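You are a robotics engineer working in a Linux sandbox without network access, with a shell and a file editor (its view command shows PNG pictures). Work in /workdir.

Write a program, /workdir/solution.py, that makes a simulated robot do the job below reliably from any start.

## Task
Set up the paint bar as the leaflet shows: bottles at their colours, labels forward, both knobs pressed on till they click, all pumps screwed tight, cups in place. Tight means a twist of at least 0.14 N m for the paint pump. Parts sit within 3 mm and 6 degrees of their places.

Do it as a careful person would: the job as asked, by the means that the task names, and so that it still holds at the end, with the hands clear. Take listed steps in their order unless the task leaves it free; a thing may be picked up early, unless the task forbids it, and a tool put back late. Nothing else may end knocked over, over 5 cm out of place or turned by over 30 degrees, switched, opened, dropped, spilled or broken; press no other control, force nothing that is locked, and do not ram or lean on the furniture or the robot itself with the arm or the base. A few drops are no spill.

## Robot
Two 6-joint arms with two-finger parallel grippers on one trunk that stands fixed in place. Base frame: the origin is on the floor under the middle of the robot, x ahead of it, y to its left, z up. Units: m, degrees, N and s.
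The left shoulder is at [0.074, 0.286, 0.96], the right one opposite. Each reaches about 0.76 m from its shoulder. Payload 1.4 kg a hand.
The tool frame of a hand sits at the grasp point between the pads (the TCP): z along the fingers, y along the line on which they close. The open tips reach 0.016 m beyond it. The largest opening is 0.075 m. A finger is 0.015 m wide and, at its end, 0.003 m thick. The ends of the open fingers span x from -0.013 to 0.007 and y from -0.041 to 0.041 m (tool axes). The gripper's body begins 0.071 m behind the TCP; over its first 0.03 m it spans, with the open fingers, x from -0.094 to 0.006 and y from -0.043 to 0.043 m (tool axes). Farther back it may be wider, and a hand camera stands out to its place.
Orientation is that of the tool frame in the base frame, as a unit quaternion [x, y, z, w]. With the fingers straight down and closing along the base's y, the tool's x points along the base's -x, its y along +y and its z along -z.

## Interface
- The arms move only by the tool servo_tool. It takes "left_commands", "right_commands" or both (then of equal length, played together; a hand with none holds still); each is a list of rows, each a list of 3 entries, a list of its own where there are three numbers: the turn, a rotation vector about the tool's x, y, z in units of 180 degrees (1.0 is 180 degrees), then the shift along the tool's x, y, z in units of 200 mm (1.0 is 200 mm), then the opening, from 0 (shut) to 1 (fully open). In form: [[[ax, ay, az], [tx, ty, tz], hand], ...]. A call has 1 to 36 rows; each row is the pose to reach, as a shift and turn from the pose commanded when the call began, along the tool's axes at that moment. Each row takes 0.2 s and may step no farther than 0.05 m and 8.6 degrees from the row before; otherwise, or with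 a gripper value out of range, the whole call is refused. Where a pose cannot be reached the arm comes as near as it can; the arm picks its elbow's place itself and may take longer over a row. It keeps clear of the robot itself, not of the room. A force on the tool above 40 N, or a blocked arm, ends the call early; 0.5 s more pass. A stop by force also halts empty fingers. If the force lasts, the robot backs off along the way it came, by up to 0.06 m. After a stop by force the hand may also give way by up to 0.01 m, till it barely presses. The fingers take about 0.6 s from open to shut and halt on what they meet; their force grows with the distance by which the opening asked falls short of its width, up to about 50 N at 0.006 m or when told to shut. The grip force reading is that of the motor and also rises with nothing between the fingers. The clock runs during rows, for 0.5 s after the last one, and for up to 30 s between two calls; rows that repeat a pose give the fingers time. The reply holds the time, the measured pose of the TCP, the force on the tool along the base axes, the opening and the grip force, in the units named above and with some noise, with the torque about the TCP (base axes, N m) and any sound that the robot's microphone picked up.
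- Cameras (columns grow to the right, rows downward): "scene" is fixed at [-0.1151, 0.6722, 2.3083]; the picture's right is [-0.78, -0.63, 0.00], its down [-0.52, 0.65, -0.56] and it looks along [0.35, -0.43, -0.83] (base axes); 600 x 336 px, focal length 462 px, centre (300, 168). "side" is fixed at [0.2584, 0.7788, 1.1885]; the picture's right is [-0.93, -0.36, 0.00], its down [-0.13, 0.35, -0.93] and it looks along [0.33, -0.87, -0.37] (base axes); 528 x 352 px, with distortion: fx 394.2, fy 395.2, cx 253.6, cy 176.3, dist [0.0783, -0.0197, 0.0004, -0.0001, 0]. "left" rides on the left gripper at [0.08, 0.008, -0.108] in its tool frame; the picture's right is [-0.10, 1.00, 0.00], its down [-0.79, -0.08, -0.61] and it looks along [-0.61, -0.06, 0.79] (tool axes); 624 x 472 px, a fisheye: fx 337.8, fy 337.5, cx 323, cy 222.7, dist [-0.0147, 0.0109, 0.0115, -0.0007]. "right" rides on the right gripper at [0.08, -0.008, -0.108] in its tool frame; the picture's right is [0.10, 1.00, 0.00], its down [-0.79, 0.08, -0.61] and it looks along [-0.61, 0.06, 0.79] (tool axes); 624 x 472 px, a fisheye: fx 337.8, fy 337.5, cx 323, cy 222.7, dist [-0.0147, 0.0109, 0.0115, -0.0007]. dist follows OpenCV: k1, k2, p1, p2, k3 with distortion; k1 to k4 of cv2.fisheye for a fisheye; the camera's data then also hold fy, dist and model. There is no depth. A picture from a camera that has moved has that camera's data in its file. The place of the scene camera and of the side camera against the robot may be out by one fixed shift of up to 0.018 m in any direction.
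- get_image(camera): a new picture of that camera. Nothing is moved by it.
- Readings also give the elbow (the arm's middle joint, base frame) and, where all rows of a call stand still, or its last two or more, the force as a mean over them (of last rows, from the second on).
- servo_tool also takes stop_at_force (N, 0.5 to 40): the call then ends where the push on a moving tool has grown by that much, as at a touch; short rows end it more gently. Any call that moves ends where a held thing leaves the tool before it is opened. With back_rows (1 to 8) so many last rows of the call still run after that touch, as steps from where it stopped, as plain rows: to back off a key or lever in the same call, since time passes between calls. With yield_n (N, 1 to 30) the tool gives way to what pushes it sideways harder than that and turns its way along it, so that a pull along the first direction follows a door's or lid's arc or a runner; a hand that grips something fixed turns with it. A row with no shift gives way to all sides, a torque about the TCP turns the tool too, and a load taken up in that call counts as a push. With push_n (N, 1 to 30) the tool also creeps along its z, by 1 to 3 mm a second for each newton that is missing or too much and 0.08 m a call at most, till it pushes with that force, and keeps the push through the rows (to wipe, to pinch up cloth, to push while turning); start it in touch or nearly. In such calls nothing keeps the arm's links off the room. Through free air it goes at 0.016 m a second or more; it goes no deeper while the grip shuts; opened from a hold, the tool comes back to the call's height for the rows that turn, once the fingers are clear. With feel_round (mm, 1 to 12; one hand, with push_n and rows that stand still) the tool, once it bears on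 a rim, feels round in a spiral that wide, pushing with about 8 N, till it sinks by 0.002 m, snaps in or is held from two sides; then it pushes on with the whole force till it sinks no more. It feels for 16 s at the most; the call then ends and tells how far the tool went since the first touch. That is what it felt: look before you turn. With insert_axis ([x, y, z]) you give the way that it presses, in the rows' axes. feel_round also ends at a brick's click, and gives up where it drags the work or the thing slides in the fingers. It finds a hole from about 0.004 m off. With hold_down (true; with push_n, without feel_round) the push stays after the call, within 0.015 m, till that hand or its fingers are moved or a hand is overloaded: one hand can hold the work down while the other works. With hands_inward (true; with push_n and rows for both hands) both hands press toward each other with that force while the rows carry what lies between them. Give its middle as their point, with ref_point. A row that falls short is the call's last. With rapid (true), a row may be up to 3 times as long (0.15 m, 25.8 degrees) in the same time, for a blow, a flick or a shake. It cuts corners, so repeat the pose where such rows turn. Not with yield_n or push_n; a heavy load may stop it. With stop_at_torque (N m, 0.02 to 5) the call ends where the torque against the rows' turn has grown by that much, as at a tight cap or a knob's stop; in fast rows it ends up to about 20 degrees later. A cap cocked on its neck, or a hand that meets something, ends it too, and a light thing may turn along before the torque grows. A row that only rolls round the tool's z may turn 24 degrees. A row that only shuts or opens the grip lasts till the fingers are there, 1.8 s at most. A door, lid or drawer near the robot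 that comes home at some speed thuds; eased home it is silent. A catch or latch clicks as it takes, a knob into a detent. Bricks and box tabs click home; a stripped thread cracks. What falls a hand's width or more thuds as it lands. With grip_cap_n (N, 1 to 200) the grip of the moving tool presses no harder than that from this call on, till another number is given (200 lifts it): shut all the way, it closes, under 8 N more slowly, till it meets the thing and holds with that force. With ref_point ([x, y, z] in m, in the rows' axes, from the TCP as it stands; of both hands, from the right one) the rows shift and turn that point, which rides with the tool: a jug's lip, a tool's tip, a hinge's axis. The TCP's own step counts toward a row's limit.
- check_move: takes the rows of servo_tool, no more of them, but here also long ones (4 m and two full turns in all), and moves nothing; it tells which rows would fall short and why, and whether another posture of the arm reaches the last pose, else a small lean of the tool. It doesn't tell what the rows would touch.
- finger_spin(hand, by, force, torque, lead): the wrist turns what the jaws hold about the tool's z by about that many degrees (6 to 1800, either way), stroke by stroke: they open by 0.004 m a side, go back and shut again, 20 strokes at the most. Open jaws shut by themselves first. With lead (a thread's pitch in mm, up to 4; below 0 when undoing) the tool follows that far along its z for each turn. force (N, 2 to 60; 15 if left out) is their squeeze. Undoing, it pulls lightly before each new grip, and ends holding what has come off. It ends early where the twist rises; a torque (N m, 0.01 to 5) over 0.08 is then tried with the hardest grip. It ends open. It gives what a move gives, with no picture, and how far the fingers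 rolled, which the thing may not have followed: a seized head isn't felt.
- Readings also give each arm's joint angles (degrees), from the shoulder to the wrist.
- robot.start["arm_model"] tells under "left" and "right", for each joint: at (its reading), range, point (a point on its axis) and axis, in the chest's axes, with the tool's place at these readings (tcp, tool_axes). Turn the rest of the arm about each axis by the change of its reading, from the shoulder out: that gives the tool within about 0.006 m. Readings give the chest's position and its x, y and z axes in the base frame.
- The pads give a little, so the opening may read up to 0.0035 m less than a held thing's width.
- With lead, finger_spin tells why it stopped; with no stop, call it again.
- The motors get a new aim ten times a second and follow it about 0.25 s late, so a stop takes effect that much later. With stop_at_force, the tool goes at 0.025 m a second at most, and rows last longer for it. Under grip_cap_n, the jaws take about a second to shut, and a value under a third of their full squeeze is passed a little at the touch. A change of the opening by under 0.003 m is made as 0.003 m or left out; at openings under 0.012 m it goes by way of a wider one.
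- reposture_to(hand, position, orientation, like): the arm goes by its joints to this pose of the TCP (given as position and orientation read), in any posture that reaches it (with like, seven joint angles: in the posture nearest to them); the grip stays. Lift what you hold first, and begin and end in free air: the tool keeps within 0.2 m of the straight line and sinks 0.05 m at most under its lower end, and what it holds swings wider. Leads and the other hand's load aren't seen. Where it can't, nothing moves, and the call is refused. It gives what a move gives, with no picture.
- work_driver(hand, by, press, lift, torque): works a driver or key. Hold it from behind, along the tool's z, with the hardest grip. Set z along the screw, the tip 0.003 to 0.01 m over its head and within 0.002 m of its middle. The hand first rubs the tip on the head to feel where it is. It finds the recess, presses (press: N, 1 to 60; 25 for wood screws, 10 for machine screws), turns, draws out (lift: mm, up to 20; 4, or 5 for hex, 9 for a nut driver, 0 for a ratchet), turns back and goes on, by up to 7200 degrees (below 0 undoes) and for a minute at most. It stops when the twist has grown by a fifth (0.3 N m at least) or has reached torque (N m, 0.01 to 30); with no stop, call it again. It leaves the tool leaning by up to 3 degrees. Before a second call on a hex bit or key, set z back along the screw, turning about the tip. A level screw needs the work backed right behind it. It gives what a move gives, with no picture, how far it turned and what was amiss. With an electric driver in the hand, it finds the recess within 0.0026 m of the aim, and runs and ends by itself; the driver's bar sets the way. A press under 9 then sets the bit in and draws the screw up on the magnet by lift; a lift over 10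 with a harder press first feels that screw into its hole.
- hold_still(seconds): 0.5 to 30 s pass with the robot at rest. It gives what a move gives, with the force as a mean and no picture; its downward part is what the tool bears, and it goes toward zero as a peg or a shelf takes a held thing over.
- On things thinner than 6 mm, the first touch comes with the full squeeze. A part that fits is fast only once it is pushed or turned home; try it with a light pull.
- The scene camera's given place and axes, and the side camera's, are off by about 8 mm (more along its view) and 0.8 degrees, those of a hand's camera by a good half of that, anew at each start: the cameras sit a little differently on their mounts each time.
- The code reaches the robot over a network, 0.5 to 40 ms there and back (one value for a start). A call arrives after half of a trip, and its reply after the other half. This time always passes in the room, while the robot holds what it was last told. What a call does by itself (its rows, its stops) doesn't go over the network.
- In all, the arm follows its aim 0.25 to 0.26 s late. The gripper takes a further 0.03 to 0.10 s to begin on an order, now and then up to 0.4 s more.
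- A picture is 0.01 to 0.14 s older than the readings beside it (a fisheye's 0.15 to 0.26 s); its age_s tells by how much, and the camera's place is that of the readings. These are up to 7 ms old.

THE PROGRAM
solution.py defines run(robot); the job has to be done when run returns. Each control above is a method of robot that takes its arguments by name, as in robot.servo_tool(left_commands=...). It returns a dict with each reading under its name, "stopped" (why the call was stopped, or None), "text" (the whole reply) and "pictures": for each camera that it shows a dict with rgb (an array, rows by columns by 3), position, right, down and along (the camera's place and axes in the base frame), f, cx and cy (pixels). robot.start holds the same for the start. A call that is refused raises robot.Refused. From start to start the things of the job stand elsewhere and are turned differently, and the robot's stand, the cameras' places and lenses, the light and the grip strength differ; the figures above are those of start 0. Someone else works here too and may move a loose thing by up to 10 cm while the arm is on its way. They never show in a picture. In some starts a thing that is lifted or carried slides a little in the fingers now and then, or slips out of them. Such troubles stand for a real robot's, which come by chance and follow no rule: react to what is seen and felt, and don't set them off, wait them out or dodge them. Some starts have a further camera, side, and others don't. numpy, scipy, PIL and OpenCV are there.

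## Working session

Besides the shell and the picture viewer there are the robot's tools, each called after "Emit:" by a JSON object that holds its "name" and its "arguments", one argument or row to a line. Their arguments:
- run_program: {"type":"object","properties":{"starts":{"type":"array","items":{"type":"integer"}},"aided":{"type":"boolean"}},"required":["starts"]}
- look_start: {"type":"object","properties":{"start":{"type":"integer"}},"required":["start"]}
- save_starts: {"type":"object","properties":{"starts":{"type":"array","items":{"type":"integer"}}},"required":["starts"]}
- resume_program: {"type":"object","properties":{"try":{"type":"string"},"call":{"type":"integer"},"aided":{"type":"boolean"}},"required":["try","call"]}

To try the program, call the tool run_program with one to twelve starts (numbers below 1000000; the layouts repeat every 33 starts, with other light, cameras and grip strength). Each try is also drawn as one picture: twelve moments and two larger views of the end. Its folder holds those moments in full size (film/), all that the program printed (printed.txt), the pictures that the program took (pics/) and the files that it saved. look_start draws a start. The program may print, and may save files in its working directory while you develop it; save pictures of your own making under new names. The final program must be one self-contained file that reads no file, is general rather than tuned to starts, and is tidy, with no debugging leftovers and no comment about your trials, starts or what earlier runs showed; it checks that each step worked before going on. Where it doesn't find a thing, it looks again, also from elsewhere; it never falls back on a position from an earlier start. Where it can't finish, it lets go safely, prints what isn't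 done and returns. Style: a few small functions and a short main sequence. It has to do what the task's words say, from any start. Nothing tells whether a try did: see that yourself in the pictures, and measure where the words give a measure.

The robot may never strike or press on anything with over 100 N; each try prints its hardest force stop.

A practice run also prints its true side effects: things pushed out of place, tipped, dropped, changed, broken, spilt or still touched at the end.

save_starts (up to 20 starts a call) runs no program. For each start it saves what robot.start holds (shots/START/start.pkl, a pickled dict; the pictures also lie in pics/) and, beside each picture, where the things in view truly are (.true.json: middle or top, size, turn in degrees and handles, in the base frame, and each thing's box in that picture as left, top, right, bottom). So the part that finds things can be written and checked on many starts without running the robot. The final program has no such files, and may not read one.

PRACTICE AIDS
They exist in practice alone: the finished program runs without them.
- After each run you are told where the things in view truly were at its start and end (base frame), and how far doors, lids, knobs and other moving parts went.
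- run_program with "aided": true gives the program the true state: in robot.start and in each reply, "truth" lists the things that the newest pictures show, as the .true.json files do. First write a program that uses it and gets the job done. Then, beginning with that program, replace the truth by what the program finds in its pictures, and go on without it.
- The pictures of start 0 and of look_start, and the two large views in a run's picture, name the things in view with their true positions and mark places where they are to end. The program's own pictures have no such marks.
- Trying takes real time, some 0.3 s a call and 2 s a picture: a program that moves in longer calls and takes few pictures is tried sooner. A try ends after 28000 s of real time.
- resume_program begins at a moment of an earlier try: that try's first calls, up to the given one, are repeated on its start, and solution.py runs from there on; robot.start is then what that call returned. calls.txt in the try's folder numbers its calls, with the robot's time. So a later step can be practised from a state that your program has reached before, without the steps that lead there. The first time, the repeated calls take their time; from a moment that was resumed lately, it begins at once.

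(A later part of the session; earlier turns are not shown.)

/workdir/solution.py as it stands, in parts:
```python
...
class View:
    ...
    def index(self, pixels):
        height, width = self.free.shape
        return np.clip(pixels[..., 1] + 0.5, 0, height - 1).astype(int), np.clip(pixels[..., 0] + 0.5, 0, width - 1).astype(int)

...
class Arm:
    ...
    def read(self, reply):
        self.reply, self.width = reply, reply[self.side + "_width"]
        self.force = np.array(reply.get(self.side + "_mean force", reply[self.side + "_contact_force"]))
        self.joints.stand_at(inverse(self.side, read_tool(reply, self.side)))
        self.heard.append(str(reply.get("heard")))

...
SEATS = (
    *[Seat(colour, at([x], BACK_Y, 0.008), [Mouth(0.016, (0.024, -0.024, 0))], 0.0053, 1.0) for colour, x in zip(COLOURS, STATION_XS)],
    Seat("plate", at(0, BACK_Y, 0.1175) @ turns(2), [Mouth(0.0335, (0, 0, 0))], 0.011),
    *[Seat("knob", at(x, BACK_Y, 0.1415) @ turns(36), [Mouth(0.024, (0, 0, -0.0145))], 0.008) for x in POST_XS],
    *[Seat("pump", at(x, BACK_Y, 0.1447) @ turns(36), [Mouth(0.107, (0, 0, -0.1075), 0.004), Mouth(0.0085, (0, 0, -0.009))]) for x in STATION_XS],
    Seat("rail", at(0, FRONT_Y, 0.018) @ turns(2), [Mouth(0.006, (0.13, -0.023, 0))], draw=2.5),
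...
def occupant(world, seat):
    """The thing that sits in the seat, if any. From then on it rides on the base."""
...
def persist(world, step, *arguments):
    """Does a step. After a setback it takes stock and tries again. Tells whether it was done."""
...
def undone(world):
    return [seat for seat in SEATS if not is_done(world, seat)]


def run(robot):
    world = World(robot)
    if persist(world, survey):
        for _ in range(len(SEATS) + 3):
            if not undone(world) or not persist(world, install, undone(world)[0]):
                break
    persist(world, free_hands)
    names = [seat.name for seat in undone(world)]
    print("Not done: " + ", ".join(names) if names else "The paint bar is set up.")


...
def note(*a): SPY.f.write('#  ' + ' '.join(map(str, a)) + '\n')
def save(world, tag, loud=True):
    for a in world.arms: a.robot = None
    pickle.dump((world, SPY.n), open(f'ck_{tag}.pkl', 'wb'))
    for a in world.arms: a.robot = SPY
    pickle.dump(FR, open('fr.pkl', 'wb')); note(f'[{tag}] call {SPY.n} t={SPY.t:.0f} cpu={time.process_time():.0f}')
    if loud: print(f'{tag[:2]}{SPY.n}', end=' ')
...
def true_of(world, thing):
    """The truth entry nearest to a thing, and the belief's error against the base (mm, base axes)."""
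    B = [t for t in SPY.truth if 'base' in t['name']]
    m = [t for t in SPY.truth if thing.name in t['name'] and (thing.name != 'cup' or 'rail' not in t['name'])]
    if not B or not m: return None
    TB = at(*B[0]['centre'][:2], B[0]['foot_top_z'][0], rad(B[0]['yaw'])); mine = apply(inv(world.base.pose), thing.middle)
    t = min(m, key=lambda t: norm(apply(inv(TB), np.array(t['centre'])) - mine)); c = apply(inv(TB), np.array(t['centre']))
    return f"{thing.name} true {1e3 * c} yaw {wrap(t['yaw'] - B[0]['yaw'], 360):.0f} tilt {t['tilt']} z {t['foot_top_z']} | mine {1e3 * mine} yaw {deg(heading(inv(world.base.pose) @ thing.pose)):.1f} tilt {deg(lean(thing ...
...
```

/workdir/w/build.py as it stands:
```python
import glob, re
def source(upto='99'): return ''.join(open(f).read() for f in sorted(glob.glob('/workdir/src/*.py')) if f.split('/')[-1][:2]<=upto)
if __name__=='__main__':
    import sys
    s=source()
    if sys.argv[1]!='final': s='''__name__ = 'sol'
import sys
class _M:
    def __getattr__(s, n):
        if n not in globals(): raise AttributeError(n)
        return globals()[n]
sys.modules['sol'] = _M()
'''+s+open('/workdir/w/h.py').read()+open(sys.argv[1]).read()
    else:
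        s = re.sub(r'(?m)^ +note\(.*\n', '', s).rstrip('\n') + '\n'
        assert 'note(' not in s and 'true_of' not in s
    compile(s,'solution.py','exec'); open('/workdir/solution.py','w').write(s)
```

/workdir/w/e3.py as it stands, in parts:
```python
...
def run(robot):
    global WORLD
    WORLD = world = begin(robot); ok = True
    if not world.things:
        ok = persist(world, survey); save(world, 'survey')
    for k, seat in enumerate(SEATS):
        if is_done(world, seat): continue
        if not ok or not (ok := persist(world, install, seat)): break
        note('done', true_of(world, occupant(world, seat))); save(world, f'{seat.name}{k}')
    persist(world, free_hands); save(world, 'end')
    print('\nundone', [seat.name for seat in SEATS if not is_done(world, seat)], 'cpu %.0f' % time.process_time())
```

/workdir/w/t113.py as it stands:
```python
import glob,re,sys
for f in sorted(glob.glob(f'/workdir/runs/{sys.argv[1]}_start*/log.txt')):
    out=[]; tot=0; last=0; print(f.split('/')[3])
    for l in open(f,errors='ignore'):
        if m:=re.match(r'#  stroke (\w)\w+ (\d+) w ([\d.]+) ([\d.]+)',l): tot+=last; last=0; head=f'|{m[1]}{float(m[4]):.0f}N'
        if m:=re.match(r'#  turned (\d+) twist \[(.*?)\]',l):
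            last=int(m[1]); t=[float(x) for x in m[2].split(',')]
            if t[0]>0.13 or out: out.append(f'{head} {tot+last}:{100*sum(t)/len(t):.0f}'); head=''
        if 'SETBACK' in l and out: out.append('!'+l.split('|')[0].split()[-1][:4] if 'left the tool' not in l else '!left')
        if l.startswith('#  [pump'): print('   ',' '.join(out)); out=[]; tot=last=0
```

```bash
cd /workdir; python - <<'EOF'
s=open('w/e3.py').read()
old=s[s.index("    for k, seat in enumerate(SEATS):"):s.index("    persist(world, free_hands)")]
new='''    for _ in range(len(SEATS) + 3):
        if not ok or not undone(world): break
        seat = undone(world)[0]; k = [each is seat for each in SEATS].index(True)
        if not (ok := persist(world, install, seat)): break
        note('done', true_of(world, occupant(world, seat))); save(world, f'{seat.name}{k}')
'''
open('w/e3.py','w').write(s.replace(old,new))
EOF
python w/build.py w/e3.py; python -c "import ast;ast.parse(open('solution.py').read())"; rm -rf w/src_031; cp -r src w/src_031; cat w/resume.txt; tail -15 solution.py
```

```text
78 /workdir/runs/025_start78/ck_trouble108.pkl
def survey(world):
    _survey(world); m = [(n, k.number - len(world.named(n))) for n, k in KINDS.items() if len(world.named(n)) < k.number]; note('missing', m)
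    if m: print('missing', m, end=' ')
def run(robot):
    global WORLD
    WORLD = world = begin(robot); ok = True
    if not world.things:
        ok = persist(world, survey); save(world, 'survey')
    for _ in range(len(SEATS) + 3):
        if not ok or not undone(world): break
        seat = undone(world)[0]; k = [each is seat for each in SEATS].index(True)
        if not (ok := persist(world, install, seat)): break
        note('done', true_of(world, occupant(world, seat))); save(world, f'{seat.name}{k}')
    persist(world, free_hands); save(world, 'end')
    print('\nundone', [seat.name for seat in SEATS if not is_done(world, seat)], 'cpu %.0f' % time.process_time())
```

Emit:
{"name": "run_program", "arguments": {
  "starts": [120,121,122,123,124,125,126,127,128,129],
  "aided": false
}}

```text
start 120: the program ran to its end; ended at 1936 s after 1404 calls; force stops 0; side effects: none; picture: runs/031_start120/film.png
truly, at the start (base frame, m): paint bar base middle [0.562, 0.024, 0.816], turned -92.0 degrees; white paint bottle middle [0.616, 0.309, 0.814], turned -171.0 degrees; portion cup middle [0.46, 0.413, 0.762], turned -90.0 degrees; yellow paint bottle middle [0.535, 0.325, 0.814], turned -94.0 degrees; portion cup middle [0.46, 0.333, 0.762], turned -90.0 degrees; red paint bottle middle [0.715, 0.374, 0.808], turned -93.0 degrees; portion cup middle [0.373, 0.443, 0.762], turned -65.0 degrees; blue paint bottle middle [0.563, 0.423, 0.814], turned -74.0 degrees; portion cup middle [0.371, 0.301, 0.762], turned 149.0 degrees; neck plate middle [0.509, -0.206, 0.758], turned 2.0 degrees; cup rail middle [0.51, 0.237, 0.754], turned 0.0 degrees; paint pump middle [0.419, -0.408, 0.755], turned -8.0 degrees; paint pump middle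 [0.484, -0.369, 0.823], turned 2.0 degrees; paint pump middle [0.556, -0.366, 0.823], turned 2.0 degrees; paint pump middle [0.677, -0.322, 0.762], turned -102.0 degrees; post knob middle [0.364, -0.287, 0.755], turned -44.0 degrees
truly, at the end (base frame, m): paint bar base middle [0.4, 0.016, 0.816], turned -90.0 degrees; white paint bottle middle [0.43, 0.115, 0.816], turned -91.0 degrees; portion cup middle [0.372, -0.017, 0.778], turned -177.0 degrees; yellow paint bottle middle [0.431, 0.05, 0.816], turned -91.0 degrees; portion cup middle [0.373, -0.083, 0.778], turned -130.0 degrees; red paint bottle middle [0.431, -0.017, 0.816], turned -91.0 degrees; portion cup middle [0.371, 0.051, 0.778], turned -118.0 degrees; blue paint bottle middle [0.431, -0.083, 0.816], turned -91.0 degrees; portion cup middle [0.371, 0.116, 0.778], turned 33.0 degrees; neck plate middle [0.431, 0.016, 0.861], turned 90.0 degrees; cup rail middle [0.372, 0.017, 0.766], turned -90.0 degrees; paint pump middle [0.432, -0.012, 0.842], turned 163.0 degrees; paint pump middle [0.435, 0.115, 0.842], turned 91.0 degrees; paint pump middle [0.436, 0.049, 0.842], turned 81.0 degrees; paint pump middle [0.427, -0.08, 0.842], turned -120.0 degrees; post knob middle [0.43, 0.159, 0.881], turned 149.0 degrees
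su50 wh118 ye165 re218 bl264 pl310 kn389 kn469 pu634 pu832 pu1012 pu1183 ra1237 cu1279 cu1321 cu1361 cu1401 en1404 
undone [] cpu 148

start 121: the program ran to its end; ended at 2041 s after 1447 calls; force stops 0; side effects: none; picture: runs/031_start121/film.png
truly, at the start (base frame, m): paint bar base middle [0.543, -0.079, 0.816], turned -86.0 degrees; white paint bottle middle [0.718, 0.222, 0.808], turned 26.0 degrees; portion cup middle [0.46, 0.313, 0.762], turned -90.0 degrees; yellow paint bottle middle [0.533, 0.215, 0.814], turned -154.0 degrees; portion cup middle [0.46, 0.233, 0.762], turned -90.0 degrees; red paint bottle middle [0.625, 0.313, 0.814], turned -87.0 degrees; portion cup middle [0.403, 0.304, 0.762], turned -169.0 degrees; blue paint bottle middle [0.535, 0.313, 0.814], turned -96.0 degrees; portion cup middle [0.39, 0.233, 0.762], turned -90.0 degrees; neck plate middle [0.522, -0.312, 0.758], turned -2.0 degrees; cup rail middle [0.51, 0.137, 0.754], turned 0.0 degrees; paint pump middle [0.385, -0.431, 0.758], turned -158.0 degrees; paint pump middle [0.5, -0.445, 0.761], turned -95.0 degrees; paint pump middle [0.573, -0.509, 0.761], turned -107.0 degrees; paint pump middle [0.641, -0.407, 0.761], turned -54.0 degrees; post knob middle [0.414, -0.377, 0.761], turned -92.0 degrees
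truly, at the end (base frame, m): paint bar base middle [0.401, -0.086, 0.816], turned -90.0 degrees; white paint bottle middle [0.431, 0.013, 0.816], turned -91.0 degrees; portion cup middle [0.374, -0.185, 0.778], turned -72.0 degrees; yellow paint bottle middle [0.432, -0.053, 0.816], turned -91.0 degrees; portion cup middle [0.374, -0.119, 0.778], turned -129.0 degrees; red paint bottle middle [0.432, -0.119, 0.816], turned -91.0 degrees; portion cup middle [0.372, -0.052, 0.778], turned 126.0 degrees; blue paint bottle middle [0.432, -0.185, 0.816], turned -91.0 degrees; portion cup middle [0.372, 0.013, 0.778], turned -143.0 degrees; neck plate middle [0.433, -0.087, 0.861], turned 90.0 degrees; cup rail middle [0.373, -0.086, 0.766], turned -90.0 degrees; paint pump middle [0.431, 0.018, 0.842], turned -176.0 degrees; paint pump middle [0.433, -0.048, 0.842], turned 165.0 degrees; paint pump middle [0.427, -0.184, 0.842], turned -104.0 degrees; paint pump middle [0.436, -0.116, 0.842], turned 133.0 degrees; post knob middle [0.431, 0.057, 0.881], turned 10.0 degrees
su50 wh128 ye173 re213 bl261 pl297 kn363 kn451 pu662 pu849 pu1035 pu1218 ra1268 cu1320 cu1359 cu1399 cu1443 en1447 
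undone [] cpu 169

start 122: the program ran to its end; ended at 2442 s after 1696 calls; force stops 0; side effects: none; picture: runs/031_start122/film.png
truly, at the start (base frame, m): paint bar base middle [0.495, -0.129, 0.816], turned 0.0 degrees; white paint bottle middle [0.625, 0.225, 0.814], turned -85.0 degrees; portion cup middle [0.468, 0.344, 0.762], turned 84.0 degrees; yellow paint bottle middle [0.535, 0.225, 0.814], turned -94.0 degrees; portion cup middle [0.456, 0.219, 0.762], turned 46.0 degrees; red paint bottle middle [0.625, 0.293, 0.814], turned -98.0 degrees; portion cup middle [0.409, 0.295, 0.762], turned -59.0 degrees; blue paint bottle middle [0.536, 0.329, 0.814], turned 50.0 degrees; portion cup middle [0.381, 0.206, 0.762], turned -22.0 degrees; neck plate middle [0.511, -0.298, 0.758], turned 0.0 degrees; cup rail middle [0.51, 0.137, 0.754], turned 0.0 degrees; paint pump middle [0.407, -0.43, 0.76], turned -103.0 degrees; paint pump middle [0.485, -0.515, 0.761], turned -127.0 degrees; paint pump middle [0.552, -0.4, 0.761], turned 167.0 degrees; paint pump middle [0.691, -0.453, 0.758], turned 107.0 degrees; post knob middle [0.359, -0.353, 0.755], turned 164.0 degrees
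truly, at the end (base frame, m): paint bar base middle [0.401, -0.075, 0.816], turned -90.0 degrees; white paint bottle middle [0.433, 0.023, 0.816], turned -92.0 degrees; portion cup middle [0.373, -0.173, 0.778], turned 52.0 degrees; yellow paint bottle middle [0.432, -0.043, 0.816], turned -92.0 degrees; portion cup middle [0.372, -0.108, 0.778], turned -19.0 degrees; red paint bottle middle [0.431, -0.109, 0.816], turned -92.0 degrees; portion cup middle [0.374, -0.042, 0.778], turned -93.0 degrees; blue paint bottle middle [0.431, -0.175, 0.816], turned -92.0 degrees; portion cup middle [0.374, 0.023, 0.778], turned -50.0 degrees; neck plate middle [0.431, -0.076, 0.861], turned 89.0 degrees; cup rail middle [0.373, -0.075, 0.766], turned 90.0 degrees; paint pump middle [0.429, -0.039, 0.842], turned -141.0 degrees; paint pump middle [0.434, -0.104, 0.842], turned 147.0 degrees; paint pump middle [0.431, 0.028, 0.842], turned -167.0 degrees; paint pump middle [0.426, -0.173, 0.842], turned -111.0 degrees; post knob middle [0.433, 0.067, 0.881], turned 167.0 degrees
su66 | 106 base is not where it was wh171 ye213 re297 bl357 pl407 kn467 kn542 pu791 pu966 | 983 fingers missed the pump | 1053 fingers missed the pump pu1264 pu1463 ra1507 cu1560 cu1611 cu1651 cu1692 en1696 
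undone [] cpu 276

start 123: the program ran to its end; ended at 2045 s after 1457 calls; force stops 0; side effects: none; picture: runs/031_start123/film.png
truly, at the start (base frame, m): paint bar base middle [0.551, -0.039, 0.816], turned -88.0 degrees; white paint bottle middle [0.62, 0.276, 0.814], turned -84.0 degrees; portion cup middle [0.452, 0.36, 0.762], turned -89.0 degrees; yellow paint bottle middle [0.53, 0.274, 0.814], turned -93.0 degrees; portion cup middle [0.455, 0.28, 0.762], turned -89.0 degrees; red paint bottle middle [0.722, 0.351, 0.808], turned -37.0 degrees; portion cup middle [0.382, 0.358, 0.762], turned -89.0 degrees; blue paint bottle middle [0.557, 0.37, 0.814], turned -36.0 degrees; portion cup middle [0.385, 0.278, 0.762], turned -89.0 degrees; neck plate middle [0.498, -0.268, 0.758], turned -1.0 degrees; cup rail middle [0.507, 0.185, 0.754], turned 1.0 degrees; paint pump middle [0.371, -0.465, 0.756], turned 47.0 degrees; paint pump middle [0.463, -0.388, 0.761], turned -71.0 degrees; paint pump middle [0.534, -0.431, 0.823], turned -1.0 degrees; paint pump middle [0.59, -0.35, 0.758], turned 125.0 degrees; post knob middle [0.437, -0.328, 0.755], turned -97.0 degrees
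truly, at the end (base frame, m): paint bar base middle [0.41, -0.04, 0.816], turned -89.0 degrees; white paint bottle middle [0.439, 0.059, 0.816], turned -91.0 degrees; portion cup middle [0.383, -0.138, 0.778], turned -172.0 degrees; yellow paint bottle middle [0.44, -0.007, 0.816], turned -91.0 degrees; portion cup middle [0.382, -0.072, 0.778], turned -146.0 degrees; red paint bottle middle [0.441, -0.073, 0.816], turned -91.0 degrees; portion cup middle [0.381, -0.006, 0.778], turned -149.0 degrees; blue paint bottle middle [0.442, -0.139, 0.816], turned -91.0 degrees; portion cup middle [0.381, 0.059, 0.778], turned -118.0 degrees; neck plate middle [0.44, -0.04, 0.861], turned 91.0 degrees; cup rail middle [0.382, -0.04, 0.766], turned -89.0 degrees; paint pump middle [0.443, -0.068, 0.842], turned 158.0 degrees; paint pump middle [0.441, -0.002, 0.842], turned 167.0 degrees; paint pump middle [0.444, 0.059, 0.842], turned 85.0 degrees; paint pump middle [0.437, -0.138, 0.842], turned -98.0 degrees; post knob middle [0.438, 0.103, 0.881], turned 137.0 degrees
su50 wh122 ye165 re211 | 224 left arm was stopped in row 5 (left hand bl323 pl378 kn445 kn517 pu673 pu873 pu1036 pu1223 ra1268 cu1313 cu1361 cu1408 cu1454 en1457 
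undone [] cpu 189

start 124: the program ran to its end; ended at 3814 s after 2360 calls; force stops 0; side effects: none; picture: runs/031_start124/film.png
truly, at the start (base frame, m): paint bar base middle [0.547, 0.019, 0.816], turned -88.0 degrees; white paint bottle middle [0.625, 0.325, 0.814], turned -85.0 degrees; portion cup middle [0.46, 0.413, 0.762], turned -90.0 degrees; yellow paint bottle middle [0.535, 0.325, 0.814], turned -94.0 degrees; portion cup middle [0.46, 0.333, 0.762], turned -90.0 degrees; red paint bottle middle [0.706, 0.392, 0.808], turned -160.0 degrees; portion cup middle [0.367, 0.441, 0.762], turned 13.0 degrees; blue paint bottle middle [0.535, 0.413, 0.814], turned -96.0 degrees; portion cup middle [0.39, 0.333, 0.762], turned -90.0 degrees; neck plate middle [0.511, -0.198, 0.758], turned 0.0 degrees; cup rail middle [0.51, 0.237, 0.754], turned 0.0 degrees; paint pump middle [0.401, -0.411, 0.758], turned -91.0 degrees; paint pump middle [0.479, -0.36, 0.823], turned 0.0 degrees; paint pump middle [0.551, -0.36, 0.823], turned 0.0 degrees; paint pump middle [0.635, -0.314, 0.761], turned 179.0 degrees; post knob middle [0.45, -0.295, 0.755], turned -133.0 degrees
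truly, at the end (base frame, m): paint bar base middle [0.414, 0.018, 0.816], turned -91.0 degrees; white paint bottle middle [0.445, 0.117, 0.816], turned -92.0 degrees; portion cup middle [0.385, -0.082, 0.778], turned 176.0 degrees; yellow paint bottle middle [0.445, 0.051, 0.816], turned -92.0 degrees; portion cup middle [0.386, -0.015, 0.778], turned -126.0 degrees; red paint bottle middle [0.444, -0.015, 0.816], turned -92.0 degrees; portion cup middle [0.387, 0.116, 0.778], turned 113.0 degrees; blue paint bottle middle [0.444, -0.081, 0.816], turned -92.0 degrees; portion cup middle [0.386, 0.051, 0.778], turned -153.0 degrees; neck plate middle [0.445, 0.018, 0.861], turned 89.0 degrees; cup rail middle [0.386, 0.018, 0.766], turned -91.0 degrees; paint pump middle [0.448, -0.011, 0.842], turned 133.0 degrees; paint pump middle [0.444, 0.112, 0.842], turned -10.0 degrees; paint pump middle [0.45, 0.051, 0.842], turned 90.0 degrees; paint pump middle [0.444, -0.076, 0.842], turned 174.0 degrees; post knob middle [0.443, -0.125, 0.881], turned -179.0 degrees
su50 wh115 ye169 | 211 left arm cannot reach re301 bl347 pl405 kn472 kn560 pu708 pu919 pu1113 pu1269 ra1319 cu1361 cu1398 | 1413 left arm was stopped in row 9 (left hand | 1458 cup is not to be seen over its seat missing [('cup', 1)] cu1611 | 1611 up is to be seen missing [('cup', 1)] | 1718 up is to be seen missing [('cup', 1)] | 1818 up is to be seen missing [('cup', 1)] | 1916 up is to be seen missing [('cup', 1)] | 2022 up is to be seen missing [('cup', 1)] | 2122 up is to be seen missing [('cup', 1)] | 2224 up is to be seen cu2356 en2360 
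undone [] cpu 490

start 125: the program ran to its end; ended at 2618 s after 1809 calls; force stops 1, the hardest at 40 N; side effects: none; picture: runs/031_start125/film.png
truly, at the start (base frame, m): paint bar base middle [0.557, -0.088, 0.816], turned -90.0 degrees; white paint bottle middle [0.625, 0.225, 0.814], turned -85.0 degrees; portion cup middle [0.46, 0.313, 0.762], turned -90.0 degrees; yellow paint bottle middle [0.535, 0.225, 0.814], turned -94.0 degrees; portion cup middle [0.46, 0.233, 0.762], turned -90.0 degrees; red paint bottle middle [0.625, 0.313, 0.814], turned -87.0 degrees; portion cup middle [0.361, 0.305, 0.762], turned -99.0 degrees; blue paint bottle middle [0.535, 0.313, 0.814], turned -96.0 degrees; portion cup middle [0.381, 0.204, 0.762], turned 115.0 degrees; neck plate middle [0.511, -0.298, 0.758], turned 0.0 degrees; cup rail middle [0.51, 0.137, 0.754], turned 0.0 degrees; paint pump middle [0.369, -0.408, 0.761], turned 72.0 degrees; paint pump middle [0.442, -0.486, 0.758], turned -73.0 degrees; paint pump middle [0.554, -0.404, 0.761], turned 54.0 degrees; paint pump middle [0.686, -0.462, 0.761], turned -39.0 degrees; post knob middle [0.369, -0.365, 0.755], turned -94.0 degrees
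truly, at the end (base frame, m): paint bar base middle [0.395, -0.084, 0.816], turned -90.0 degrees; white paint bottle middle [0.426, 0.015, 0.816], turned -92.0 degrees; portion cup middle [0.367, -0.116, 0.778], turned -44.0 degrees; yellow paint bottle middle [0.426, -0.051, 0.816], turned -92.0 degrees; portion cup middle [0.366, -0.182, 0.778], turned -146.0 degrees; red paint bottle middle [0.426, -0.117, 0.816], turned -91.0 degrees; portion cup middle [0.367, 0.016, 0.778], turned 179.0 degrees; blue paint bottle middle [0.425, -0.183, 0.816], turned -92.0 degrees; portion cup middle [0.368, -0.052, 0.778], turned 90.0 degrees; neck plate middle [0.427, -0.085, 0.861], turned 90.0 degrees; cup rail middle [0.367, -0.084, 0.766], turned 90.0 degrees; paint pump middle [0.425, 0.02, 0.842], turned -170.0 degrees; paint pump middle [0.429, -0.047, 0.842], turned 145.0 degrees; paint pump middle [0.428, -0.112, 0.842], turned 154.0 degrees; paint pump middle [0.427, -0.188, 0.842], turned 15.0 degrees; post knob middle [0.427, 0.059, 0.881], turned -145.0 degrees
missing [('pump', 1)] su102 wh169 ye221 re263 bl313 | 329 right arm was stopped in row 4 (right ha pl426 kn492 kn646 pu854 pu1018 pu1210 | 1271 right arm was stopped in row 6 (right ha pu1466 | 1480 fingers missed the rail ra1577 cu1618 | 1624 cup is not where it was cu1722 cu1766 cu1805 en1809 
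undone [] cpu 291

start 126: the program ran to its end; ended at 2392 s after 1684 calls; force stops 0; side effects: none; picture: runs/031_start126/film.png
truly, at the start (base frame, m): paint bar base middle [0.539, 0.071, 0.816], turned -86.0 degrees; white paint bottle middle [0.615, 0.36, 0.814], turned 7.0 degrees; portion cup middle [0.435, 0.462, 0.762], turned -88.0 degrees; yellow paint bottle middle [0.513, 0.376, 0.814], turned -92.0 degrees; portion cup middle [0.437, 0.382, 0.762], turned -88.0 degrees; red paint bottle middle [0.704, 0.363, 0.808], turned 112.0 degrees; portion cup middle [0.365, 0.46, 0.762], turned -88.0 degrees; blue paint bottle middle [0.51, 0.464, 0.814], turned -94.0 degrees; portion cup middle [0.367, 0.38, 0.762], turned -88.0 degrees; neck plate middle [0.511, -0.148, 0.758], turned 0.0 degrees; cup rail middle [0.447, 0.283, 0.754], turned -177.0 degrees; paint pump middle [0.509, -0.409, 0.757], turned -113.0 degrees; paint pump middle [0.495, -0.363, 0.758], turned -93.0 degrees; paint pump middle [0.532, -0.273, 0.761], turned -78.0 degrees; paint pump middle [0.626, -0.253, 0.761], turned -132.0 degrees; post knob middle [0.454, -0.192, 0.755], turned 59.0 degrees
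truly, at the end (base frame, m): paint bar base middle [0.404, 0.07, 0.816], turned -89.0 degrees; white paint bottle middle [0.434, 0.17, 0.816], turned -91.0 degrees; portion cup middle [0.377, -0.028, 0.778], turned -169.0 degrees; yellow paint bottle middle [0.435, 0.104, 0.816], turned -91.0 degrees; portion cup middle [0.376, 0.038, 0.778], turned -113.0 degrees; red paint bottle middle [0.435, 0.038, 0.816], turned -90.0 degrees; portion cup middle [0.375, 0.104, 0.778], turned -165.0 degrees; blue paint bottle middle [0.436, -0.028, 0.816], turned -91.0 degrees; portion cup middle [0.375, 0.17, 0.778], turned -147.0 degrees; neck plate middle [0.435, 0.07, 0.861], turned 91.0 degrees; cup rail middle [0.376, 0.071, 0.766], turned 91.0 degrees; paint pump middle [0.437, 0.033, 0.842], turned 14.0 degrees; paint pump middle [0.433, 0.175, 0.842], turned -176.0 degrees; paint pump middle [0.434, 0.109, 0.842], turned -173.0 degrees; paint pump middle [0.431, -0.028, 0.842], turned -96.0 degrees; post knob middle [0.436, -0.072, 0.881], turned 178.0 degrees
su50 | 67 left arm was stopped in row 4 (left hand | 154 left arm was stopped in row 5 (left hand wh251 ye298 re369 bl409 pl469 kn569 kn655 pu832 pu1035 pu1259 pu1441 ra1512 cu1553 cu1599 cu1640 cu1680 en1684 
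undone [] cpu 231

start 127: the program ran to its end; ended at 2831 s after 1980 calls; force stops 0; side effects: none; picture: runs/031_start127/film.png
truly, at the start (base frame, m): paint bar base middle [0.505, -0.083, 0.816], turned 178.0 degrees; white paint bottle middle [0.725, 0.327, 0.808], turned -176.0 degrees; portion cup middle [0.46, 0.363, 0.762], turned -90.0 degrees; yellow paint bottle middle [0.553, 0.262, 0.814], turned 96.0 degrees; portion cup middle [0.46, 0.283, 0.762], turned -90.0 degrees; red paint bottle middle [0.625, 0.363, 0.814], turned -87.0 degrees; portion cup middle [0.377, 0.338, 0.762], turned 73.0 degrees; blue paint bottle middle [0.534, 0.391, 0.814], turned -11.0 degrees; portion cup middle [0.39, 0.283, 0.762], turned -90.0 degrees; neck plate middle [0.511, -0.248, 0.758], turned 0.0 degrees; cup rail middle [0.468, 0.155, 0.754], turned 164.0 degrees; paint pump middle [0.407, -0.41, 0.823], turned 0.0 degrees; paint pump middle [0.479, -0.41, 0.823], turned 0.0 degrees; paint pump middle [0.587, -0.381, 0.761], turned 112.0 degrees; paint pump middle [0.711, -0.397, 0.755], turned 180.0 degrees; post knob middle [0.367, -0.33, 0.755], turned -177.0 degrees
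truly, at the end (base frame, m): paint bar base middle [0.408, -0.033, 0.816], turned -90.0 degrees; white paint bottle middle [0.439, 0.067, 0.816], turned -91.0 degrees; portion cup middle [0.38, 0.066, 0.778], turned -145.0 degrees; yellow paint bottle middle [0.439, 0.001, 0.816], turned -91.0 degrees; portion cup middle [0.381, -0.13, 0.778], turned -100.0 degrees; red paint bottle middle [0.439, -0.065, 0.816], turned -91.0 degrees; portion cup middle [0.381, -0.065, 0.778], turned -2.0 degrees; blue paint bottle middle [0.44, -0.131, 0.816], turned -91.0 degrees; portion cup middle [0.38, 0.001, 0.778], turned -141.0 degrees; neck plate middle [0.44, -0.033, 0.861], turned 90.0 degrees; cup rail middle [0.381, -0.032, 0.766], turned -90.0 degrees; paint pump middle [0.444, 0.065, 0.842], turned 73.0 degrees; paint pump middle [0.442, -0.004, 0.842], turned 31.0 degrees; paint pump middle [0.434, -0.064, 0.842], turned -107.0 degrees; paint pump middle [0.435, -0.13, 0.842], turned -105.0 degrees; post knob middle [0.438, 0.111, 0.881], turned -148.0 degrees
su50 wh186 | 204 left arm was stopped in row 8 (left hand ye331 re384 bl439 | 452 right arm was stopped in row 4 (right ha pl558 kn687 kn776 pu936 pu1141 pu1338 | 1409 right arm has met something | 1461 right arm was stopped in row 10 (right h pu1700 ra1749 | 1755 cup is not where it was cu1854 cu1897 cu1936 cu1977 en1980 
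undone [] cpu 299

start 128: the program ran to its end; ended at 2099 s after 1518 calls; force stops 0; side effects: none; picture: runs/031_start128/film.png
truly, at the start (base frame, m): paint bar base middle [0.519, -0.111, 0.816], turned 169.0 degrees; white paint bottle middle [0.72, 0.26, 0.808], turned -139.0 degrees; portion cup middle [0.448, 0.313, 0.762], turned -4.0 degrees; yellow paint bottle middle [0.532, 0.219, 0.814], turned -93.0 degrees; portion cup middle [0.457, 0.226, 0.762], turned -89.0 degrees; red paint bottle middle [0.621, 0.309, 0.814], turned -86.0 degrees; portion cup middle [0.363, 0.318, 0.762], turned -115.0 degrees; blue paint bottle middle [0.547, 0.335, 0.814], turned 122.0 degrees; portion cup middle [0.387, 0.225, 0.762], turned -89.0 degrees; neck plate middle [0.511, -0.298, 0.758], turned 0.0 degrees; cup rail middle [0.467, 0.134, 0.754], turned -2.0 degrees; paint pump middle [0.39, -0.492, 0.761], turned 100.0 degrees; paint pump middle [0.479, -0.46, 0.823], turned 0.0 degrees; paint pump middle [0.554, -0.424, 0.761], turned -45.0 degrees; paint pump middle [0.734, -0.447, 0.755], turned -22.0 degrees; post knob middle [0.425, -0.362, 0.755], turned 112.0 degrees
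truly, at the end (base frame, m): paint bar base middle [0.4, -0.083, 0.816], turned -91.0 degrees; white paint bottle middle [0.432, 0.016, 0.816], turned -92.0 degrees; portion cup middle [0.372, -0.114, 0.778], turned 17.0 degrees; yellow paint bottle middle [0.432, -0.05, 0.816], turned -92.0 degrees; portion cup middle [0.371, -0.181, 0.778], turned -156.0 degrees; red paint bottle middle [0.431, -0.116, 0.816], turned -92.0 degrees; portion cup middle [0.372, -0.05, 0.778], turned 168.0 degrees; blue paint bottle middle [0.43, -0.182, 0.816], turned -92.0 degrees; portion cup middle [0.373, 0.016, 0.778], turned -116.0 degrees; neck plate middle [0.432, -0.084, 0.861], turned 89.0 degrees; cup rail middle [0.373, -0.082, 0.766], turned -91.0 degrees; paint pump middle [0.434, -0.046, 0.842], turned 151.0 degrees; paint pump middle [0.437, 0.014, 0.842], turned 77.0 degrees; paint pump middle [0.433, -0.112, 0.842], turned 152.0 degrees; paint pump middle [0.434, -0.179, 0.842], turned 126.0 degrees; post knob middle [0.429, -0.226, 0.881], turned -143.0 degrees
su50 wh130 ye178 re227 bl314 pl354 kn418 kn484 pu659 pu848 pu1030 pu1242 ra1295 cu1337 cu1379 | 1418 cup does not sit in its seat cu1472 cu1514 en1518 
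undone [] cpu 161

start 129: the program ran to its end; ended at 2043 s after 1439 calls; force stops 0; side effects: none; picture: runs/031_start129/film.png
truly, at the start (base frame, m): paint bar base middle [0.576, 0.072, 0.816], turned -89.0 degrees; white paint bottle middle [0.719, 0.362, 0.808], turned -176.0 degrees; portion cup middle [0.46, 0.463, 0.762], turned -90.0 degrees; yellow paint bottle middle [0.535, 0.375, 0.814], turned -94.0 degrees; portion cup middle [0.46, 0.383, 0.762], turned -90.0 degrees; red paint bottle middle [0.723, 0.454, 0.808], turned 58.0 degrees; portion cup middle [0.398, 0.462, 0.762], turned 56.0 degrees; blue paint bottle middle [0.535, 0.463, 0.814], turned -96.0 degrees; portion cup middle [0.39, 0.383, 0.762], turned -90.0 degrees; neck plate middle [0.511, -0.148, 0.758], turned 0.0 degrees; cup rail middle [0.51, 0.287, 0.754], turned 0.0 degrees; paint pump middle [0.387, -0.257, 0.761], turned 85.0 degrees; paint pump middle [0.442, -0.362, 0.753], turned -77.0 degrees; paint pump middle [0.624, -0.343, 0.755], turned -12.0 degrees; paint pump middle [0.665, -0.259, 0.761], turned -126.0 degrees; post knob middle [0.405, -0.217, 0.761], turned -90.0 degrees
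truly, at the end (base frame, m): paint bar base middle [0.399, 0.071, 0.816], turned -91.0 degrees; white paint bottle middle [0.431, 0.17, 0.816], turned -92.0 degrees; portion cup middle [0.372, 0.039, 0.778], turned -148.0 degrees; yellow paint bottle middle [0.431, 0.104, 0.816], turned -92.0 degrees; portion cup middle [0.371, -0.026, 0.778], turned -144.0 degrees; red paint bottle middle [0.43, 0.038, 0.816], turned -92.0 degrees; portion cup middle [0.372, 0.106, 0.778], turned -28.0 degrees; blue paint bottle middle [0.429, -0.028, 0.816], turned -92.0 degrees; portion cup middle [0.373, 0.17, 0.778], turned -146.0 degrees; neck plate middle [0.431, 0.07, 0.861], turned 89.0 degrees; cup rail middle [0.372, 0.072, 0.766], turned -91.0 degrees; paint pump middle [0.433, 0.108, 0.842], turned 151.0 degrees; paint pump middle [0.437, 0.168, 0.842], turned 77.0 degrees; paint pump middle [0.433, -0.025, 0.842], turned 129.0 degrees; paint pump middle [0.433, 0.042, 0.842], turned 143.0 degrees; post knob middle [0.432, 0.214, 0.881], turned -9.0 degrees
su50 wh132 ye185 re267 bl315 pl357 kn422 kn480 pu666 pu863 pu1045 pu1221 ra1264 cu1306 cu1347 cu1389 cu1436 en1439 
undone [] cpu 175
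```

```bash
cd /workdir/w; python t113.py 031; echo; for s in 120 121 122 123 124 125 126 127 128 129; do echo -n "$s clicks: "; grep -h "press" ../runs/031_start$s/log.txt | grep -c -i -E "snap|click"; done; grep -il crack ../runs/031_start*/log.txt; grep -h -o -i -E "\[?'?[a-z ]*thud[a-z ]*" ../runs/031_start*/log.txt | sort | uniq -c
```

```text
031_start120
    |l26N 720:23 |l26N 750:14  780:73
    |l26N 720:22  750:13 |l31N 780:17  810:21 |l26N 835:46
    |l32N 710:15 |r25N 740:46
    |r26N 710:15  740:40
031_start121
    |r26N 710:16  740:52
    |r26N 720:23 |r26N 750:24  780:92
    |r26N 730:50
    |r25N 720:26  750:45
031_start122
    |r29N 720:25  750:90
    |r29N 715:19  740:44
    |r30N 710:17 |r30N 740:28
    |r28N 720:27  750:51
031_start123
    |l26N 710:15 |l28N 740:44
    |l27N 720:13 |r28N 750:53
    |r28N 720:24 |r27N 750:37
    |r27N 700:12  730:43
031_start124
    |l27N 720:24  750:25
    |l27N 720:23  750:18 |l26N 780:50
    |r26N 720:20  750:42
    |r26N 715:19  740:22
031_start125
    |l26N 730:18 |r28N 760:51
    |r27N 710:17 |r28N 740:38
    |r27N 720:24 |r28N 750:17  780:87
    |r28N 725:28
031_start126
    |l27N 720:23  750:57
    |l27N 730:28
    |r27N 720:21  750:116
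    |r26N 720:24  750:47
031_start127
    |l26N 730:47
    |l25N 710:12  735:27
    |r26N 710:19  740:26
    |r26N 720:20  750:44
031_start128
    |r28N 710:14 |l28N 740:39
    |r27N 720:24 |r28N 750:29
    |r27N 720:22 |r29N 750:4  780:104
    |r27N 710:18 |r28N 740:31
031_start129
    |l26N 730:36
    |l25N 730:30
    |l27N 710:16  740:32
    |r27N 710:13  740:40

120 clicks: 2
121 clicks: 2
122 clicks: 2
123 clicks: 2
124 clicks: 2
125 clicks: 2
126 clicks: 2
127 clicks: 2
128 clicks: 2
129 clicks: 2
      1  thud err
```

```bash
cd /workdir/w; cat lg.sh; grep -n -E "SETBACK|missing|done|take cup|sits" ../runs/031_start124/log.txt | tail -42 | cut -c1-230
```

```text
#!/bin/bash
# lg.sh run start from to
awk -v a=$3 -v b=$4 '{if ($1+0>0) n=$1+0; if (n>=a && n<=b) print}' /workdir/runs/$(printf %03d $((10#$1)))_start$2/log.txt | grep -v "rows=1  p" | grep -v " pic " | sed "s/servo_ //; s/left joints allow.*//; s/right joints allow.*//; s/ M=\[[^]]*\]/${M:+&}/; s/stop_at_force/saf/; s/  */ /g" | cut -c1-${W:-190}
1574:#  sits -0.9 None
1580:#  sits -0.9
1711:#  done None
1772:#  sits 0.3 None
1778:#  sits 0.6
1779:#  done None
1781:#  take cup left cost 2.1 tilt 45 w 38 signs [0.]
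1830:#  sits -0.0 None
1836:#  sits 0.3
1837:#  done None
1839:#  take cup left cost 2.2 tilt 46 w 38 signs [0.]
1883:#  sits 0.0 None
1889:#  sits -0.1
1890:#  done None
1892:#  take cup left cost 2.5 tilt 46 w 38 signs [0.]
1912:#  SETBACK the left arm was stopped in row 9 (left hand): the held thing left the tool; the commanded pose is now the measured one | take_stop < play < follow < _f < travel < insert < install
1950:#  missing []
1965:#  SETBACK the cup is not to be seen over its seat | line_up < lower_in < insert < install
2082:#  missing [('cup', 1)]
2083:#  take cup left cost 2.5 tilt 46 w 38 signs [0.]
2129:#  sits 4.0 None
2135:#  sits 4.0
2136:#  done None
2138:#  SETBACK no cup is to be seen | handiest < fetch < install
2247:#  missing [('cup', 1)]
2248:#  SETBACK no cup is to be seen | handiest < fetch < install
2350:#  missing [('cup', 1)]
2351:#  SETBACK no cup is to be seen | handiest < fetch < install
2451:#  missing [('cup', 1)]
2452:#  SETBACK no cup is to be seen | handiest < fetch < install
2560:#  missing [('cup', 1)]
2561:#  SETBACK no cup is to be seen | handiest < fetch < install
2663:#  missing [('cup', 1)]
2664:#  SETBACK no cup is to be seen | handiest < fetch < install
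2768:#  missing [('cup', 1)]
2769:#  SETBACK no cup is to be seen | handiest < fetch < install
2821:#  missing []
2822:#  take cup right cost 5.4 tilt 9 w 37 signs [0.]
2857:#  take cup right cost 4.7 tilt 39 w 38 signs [0.]
2922:#  sits 2.5 None
2928:#  sits 0.8
2929:#  done None
```

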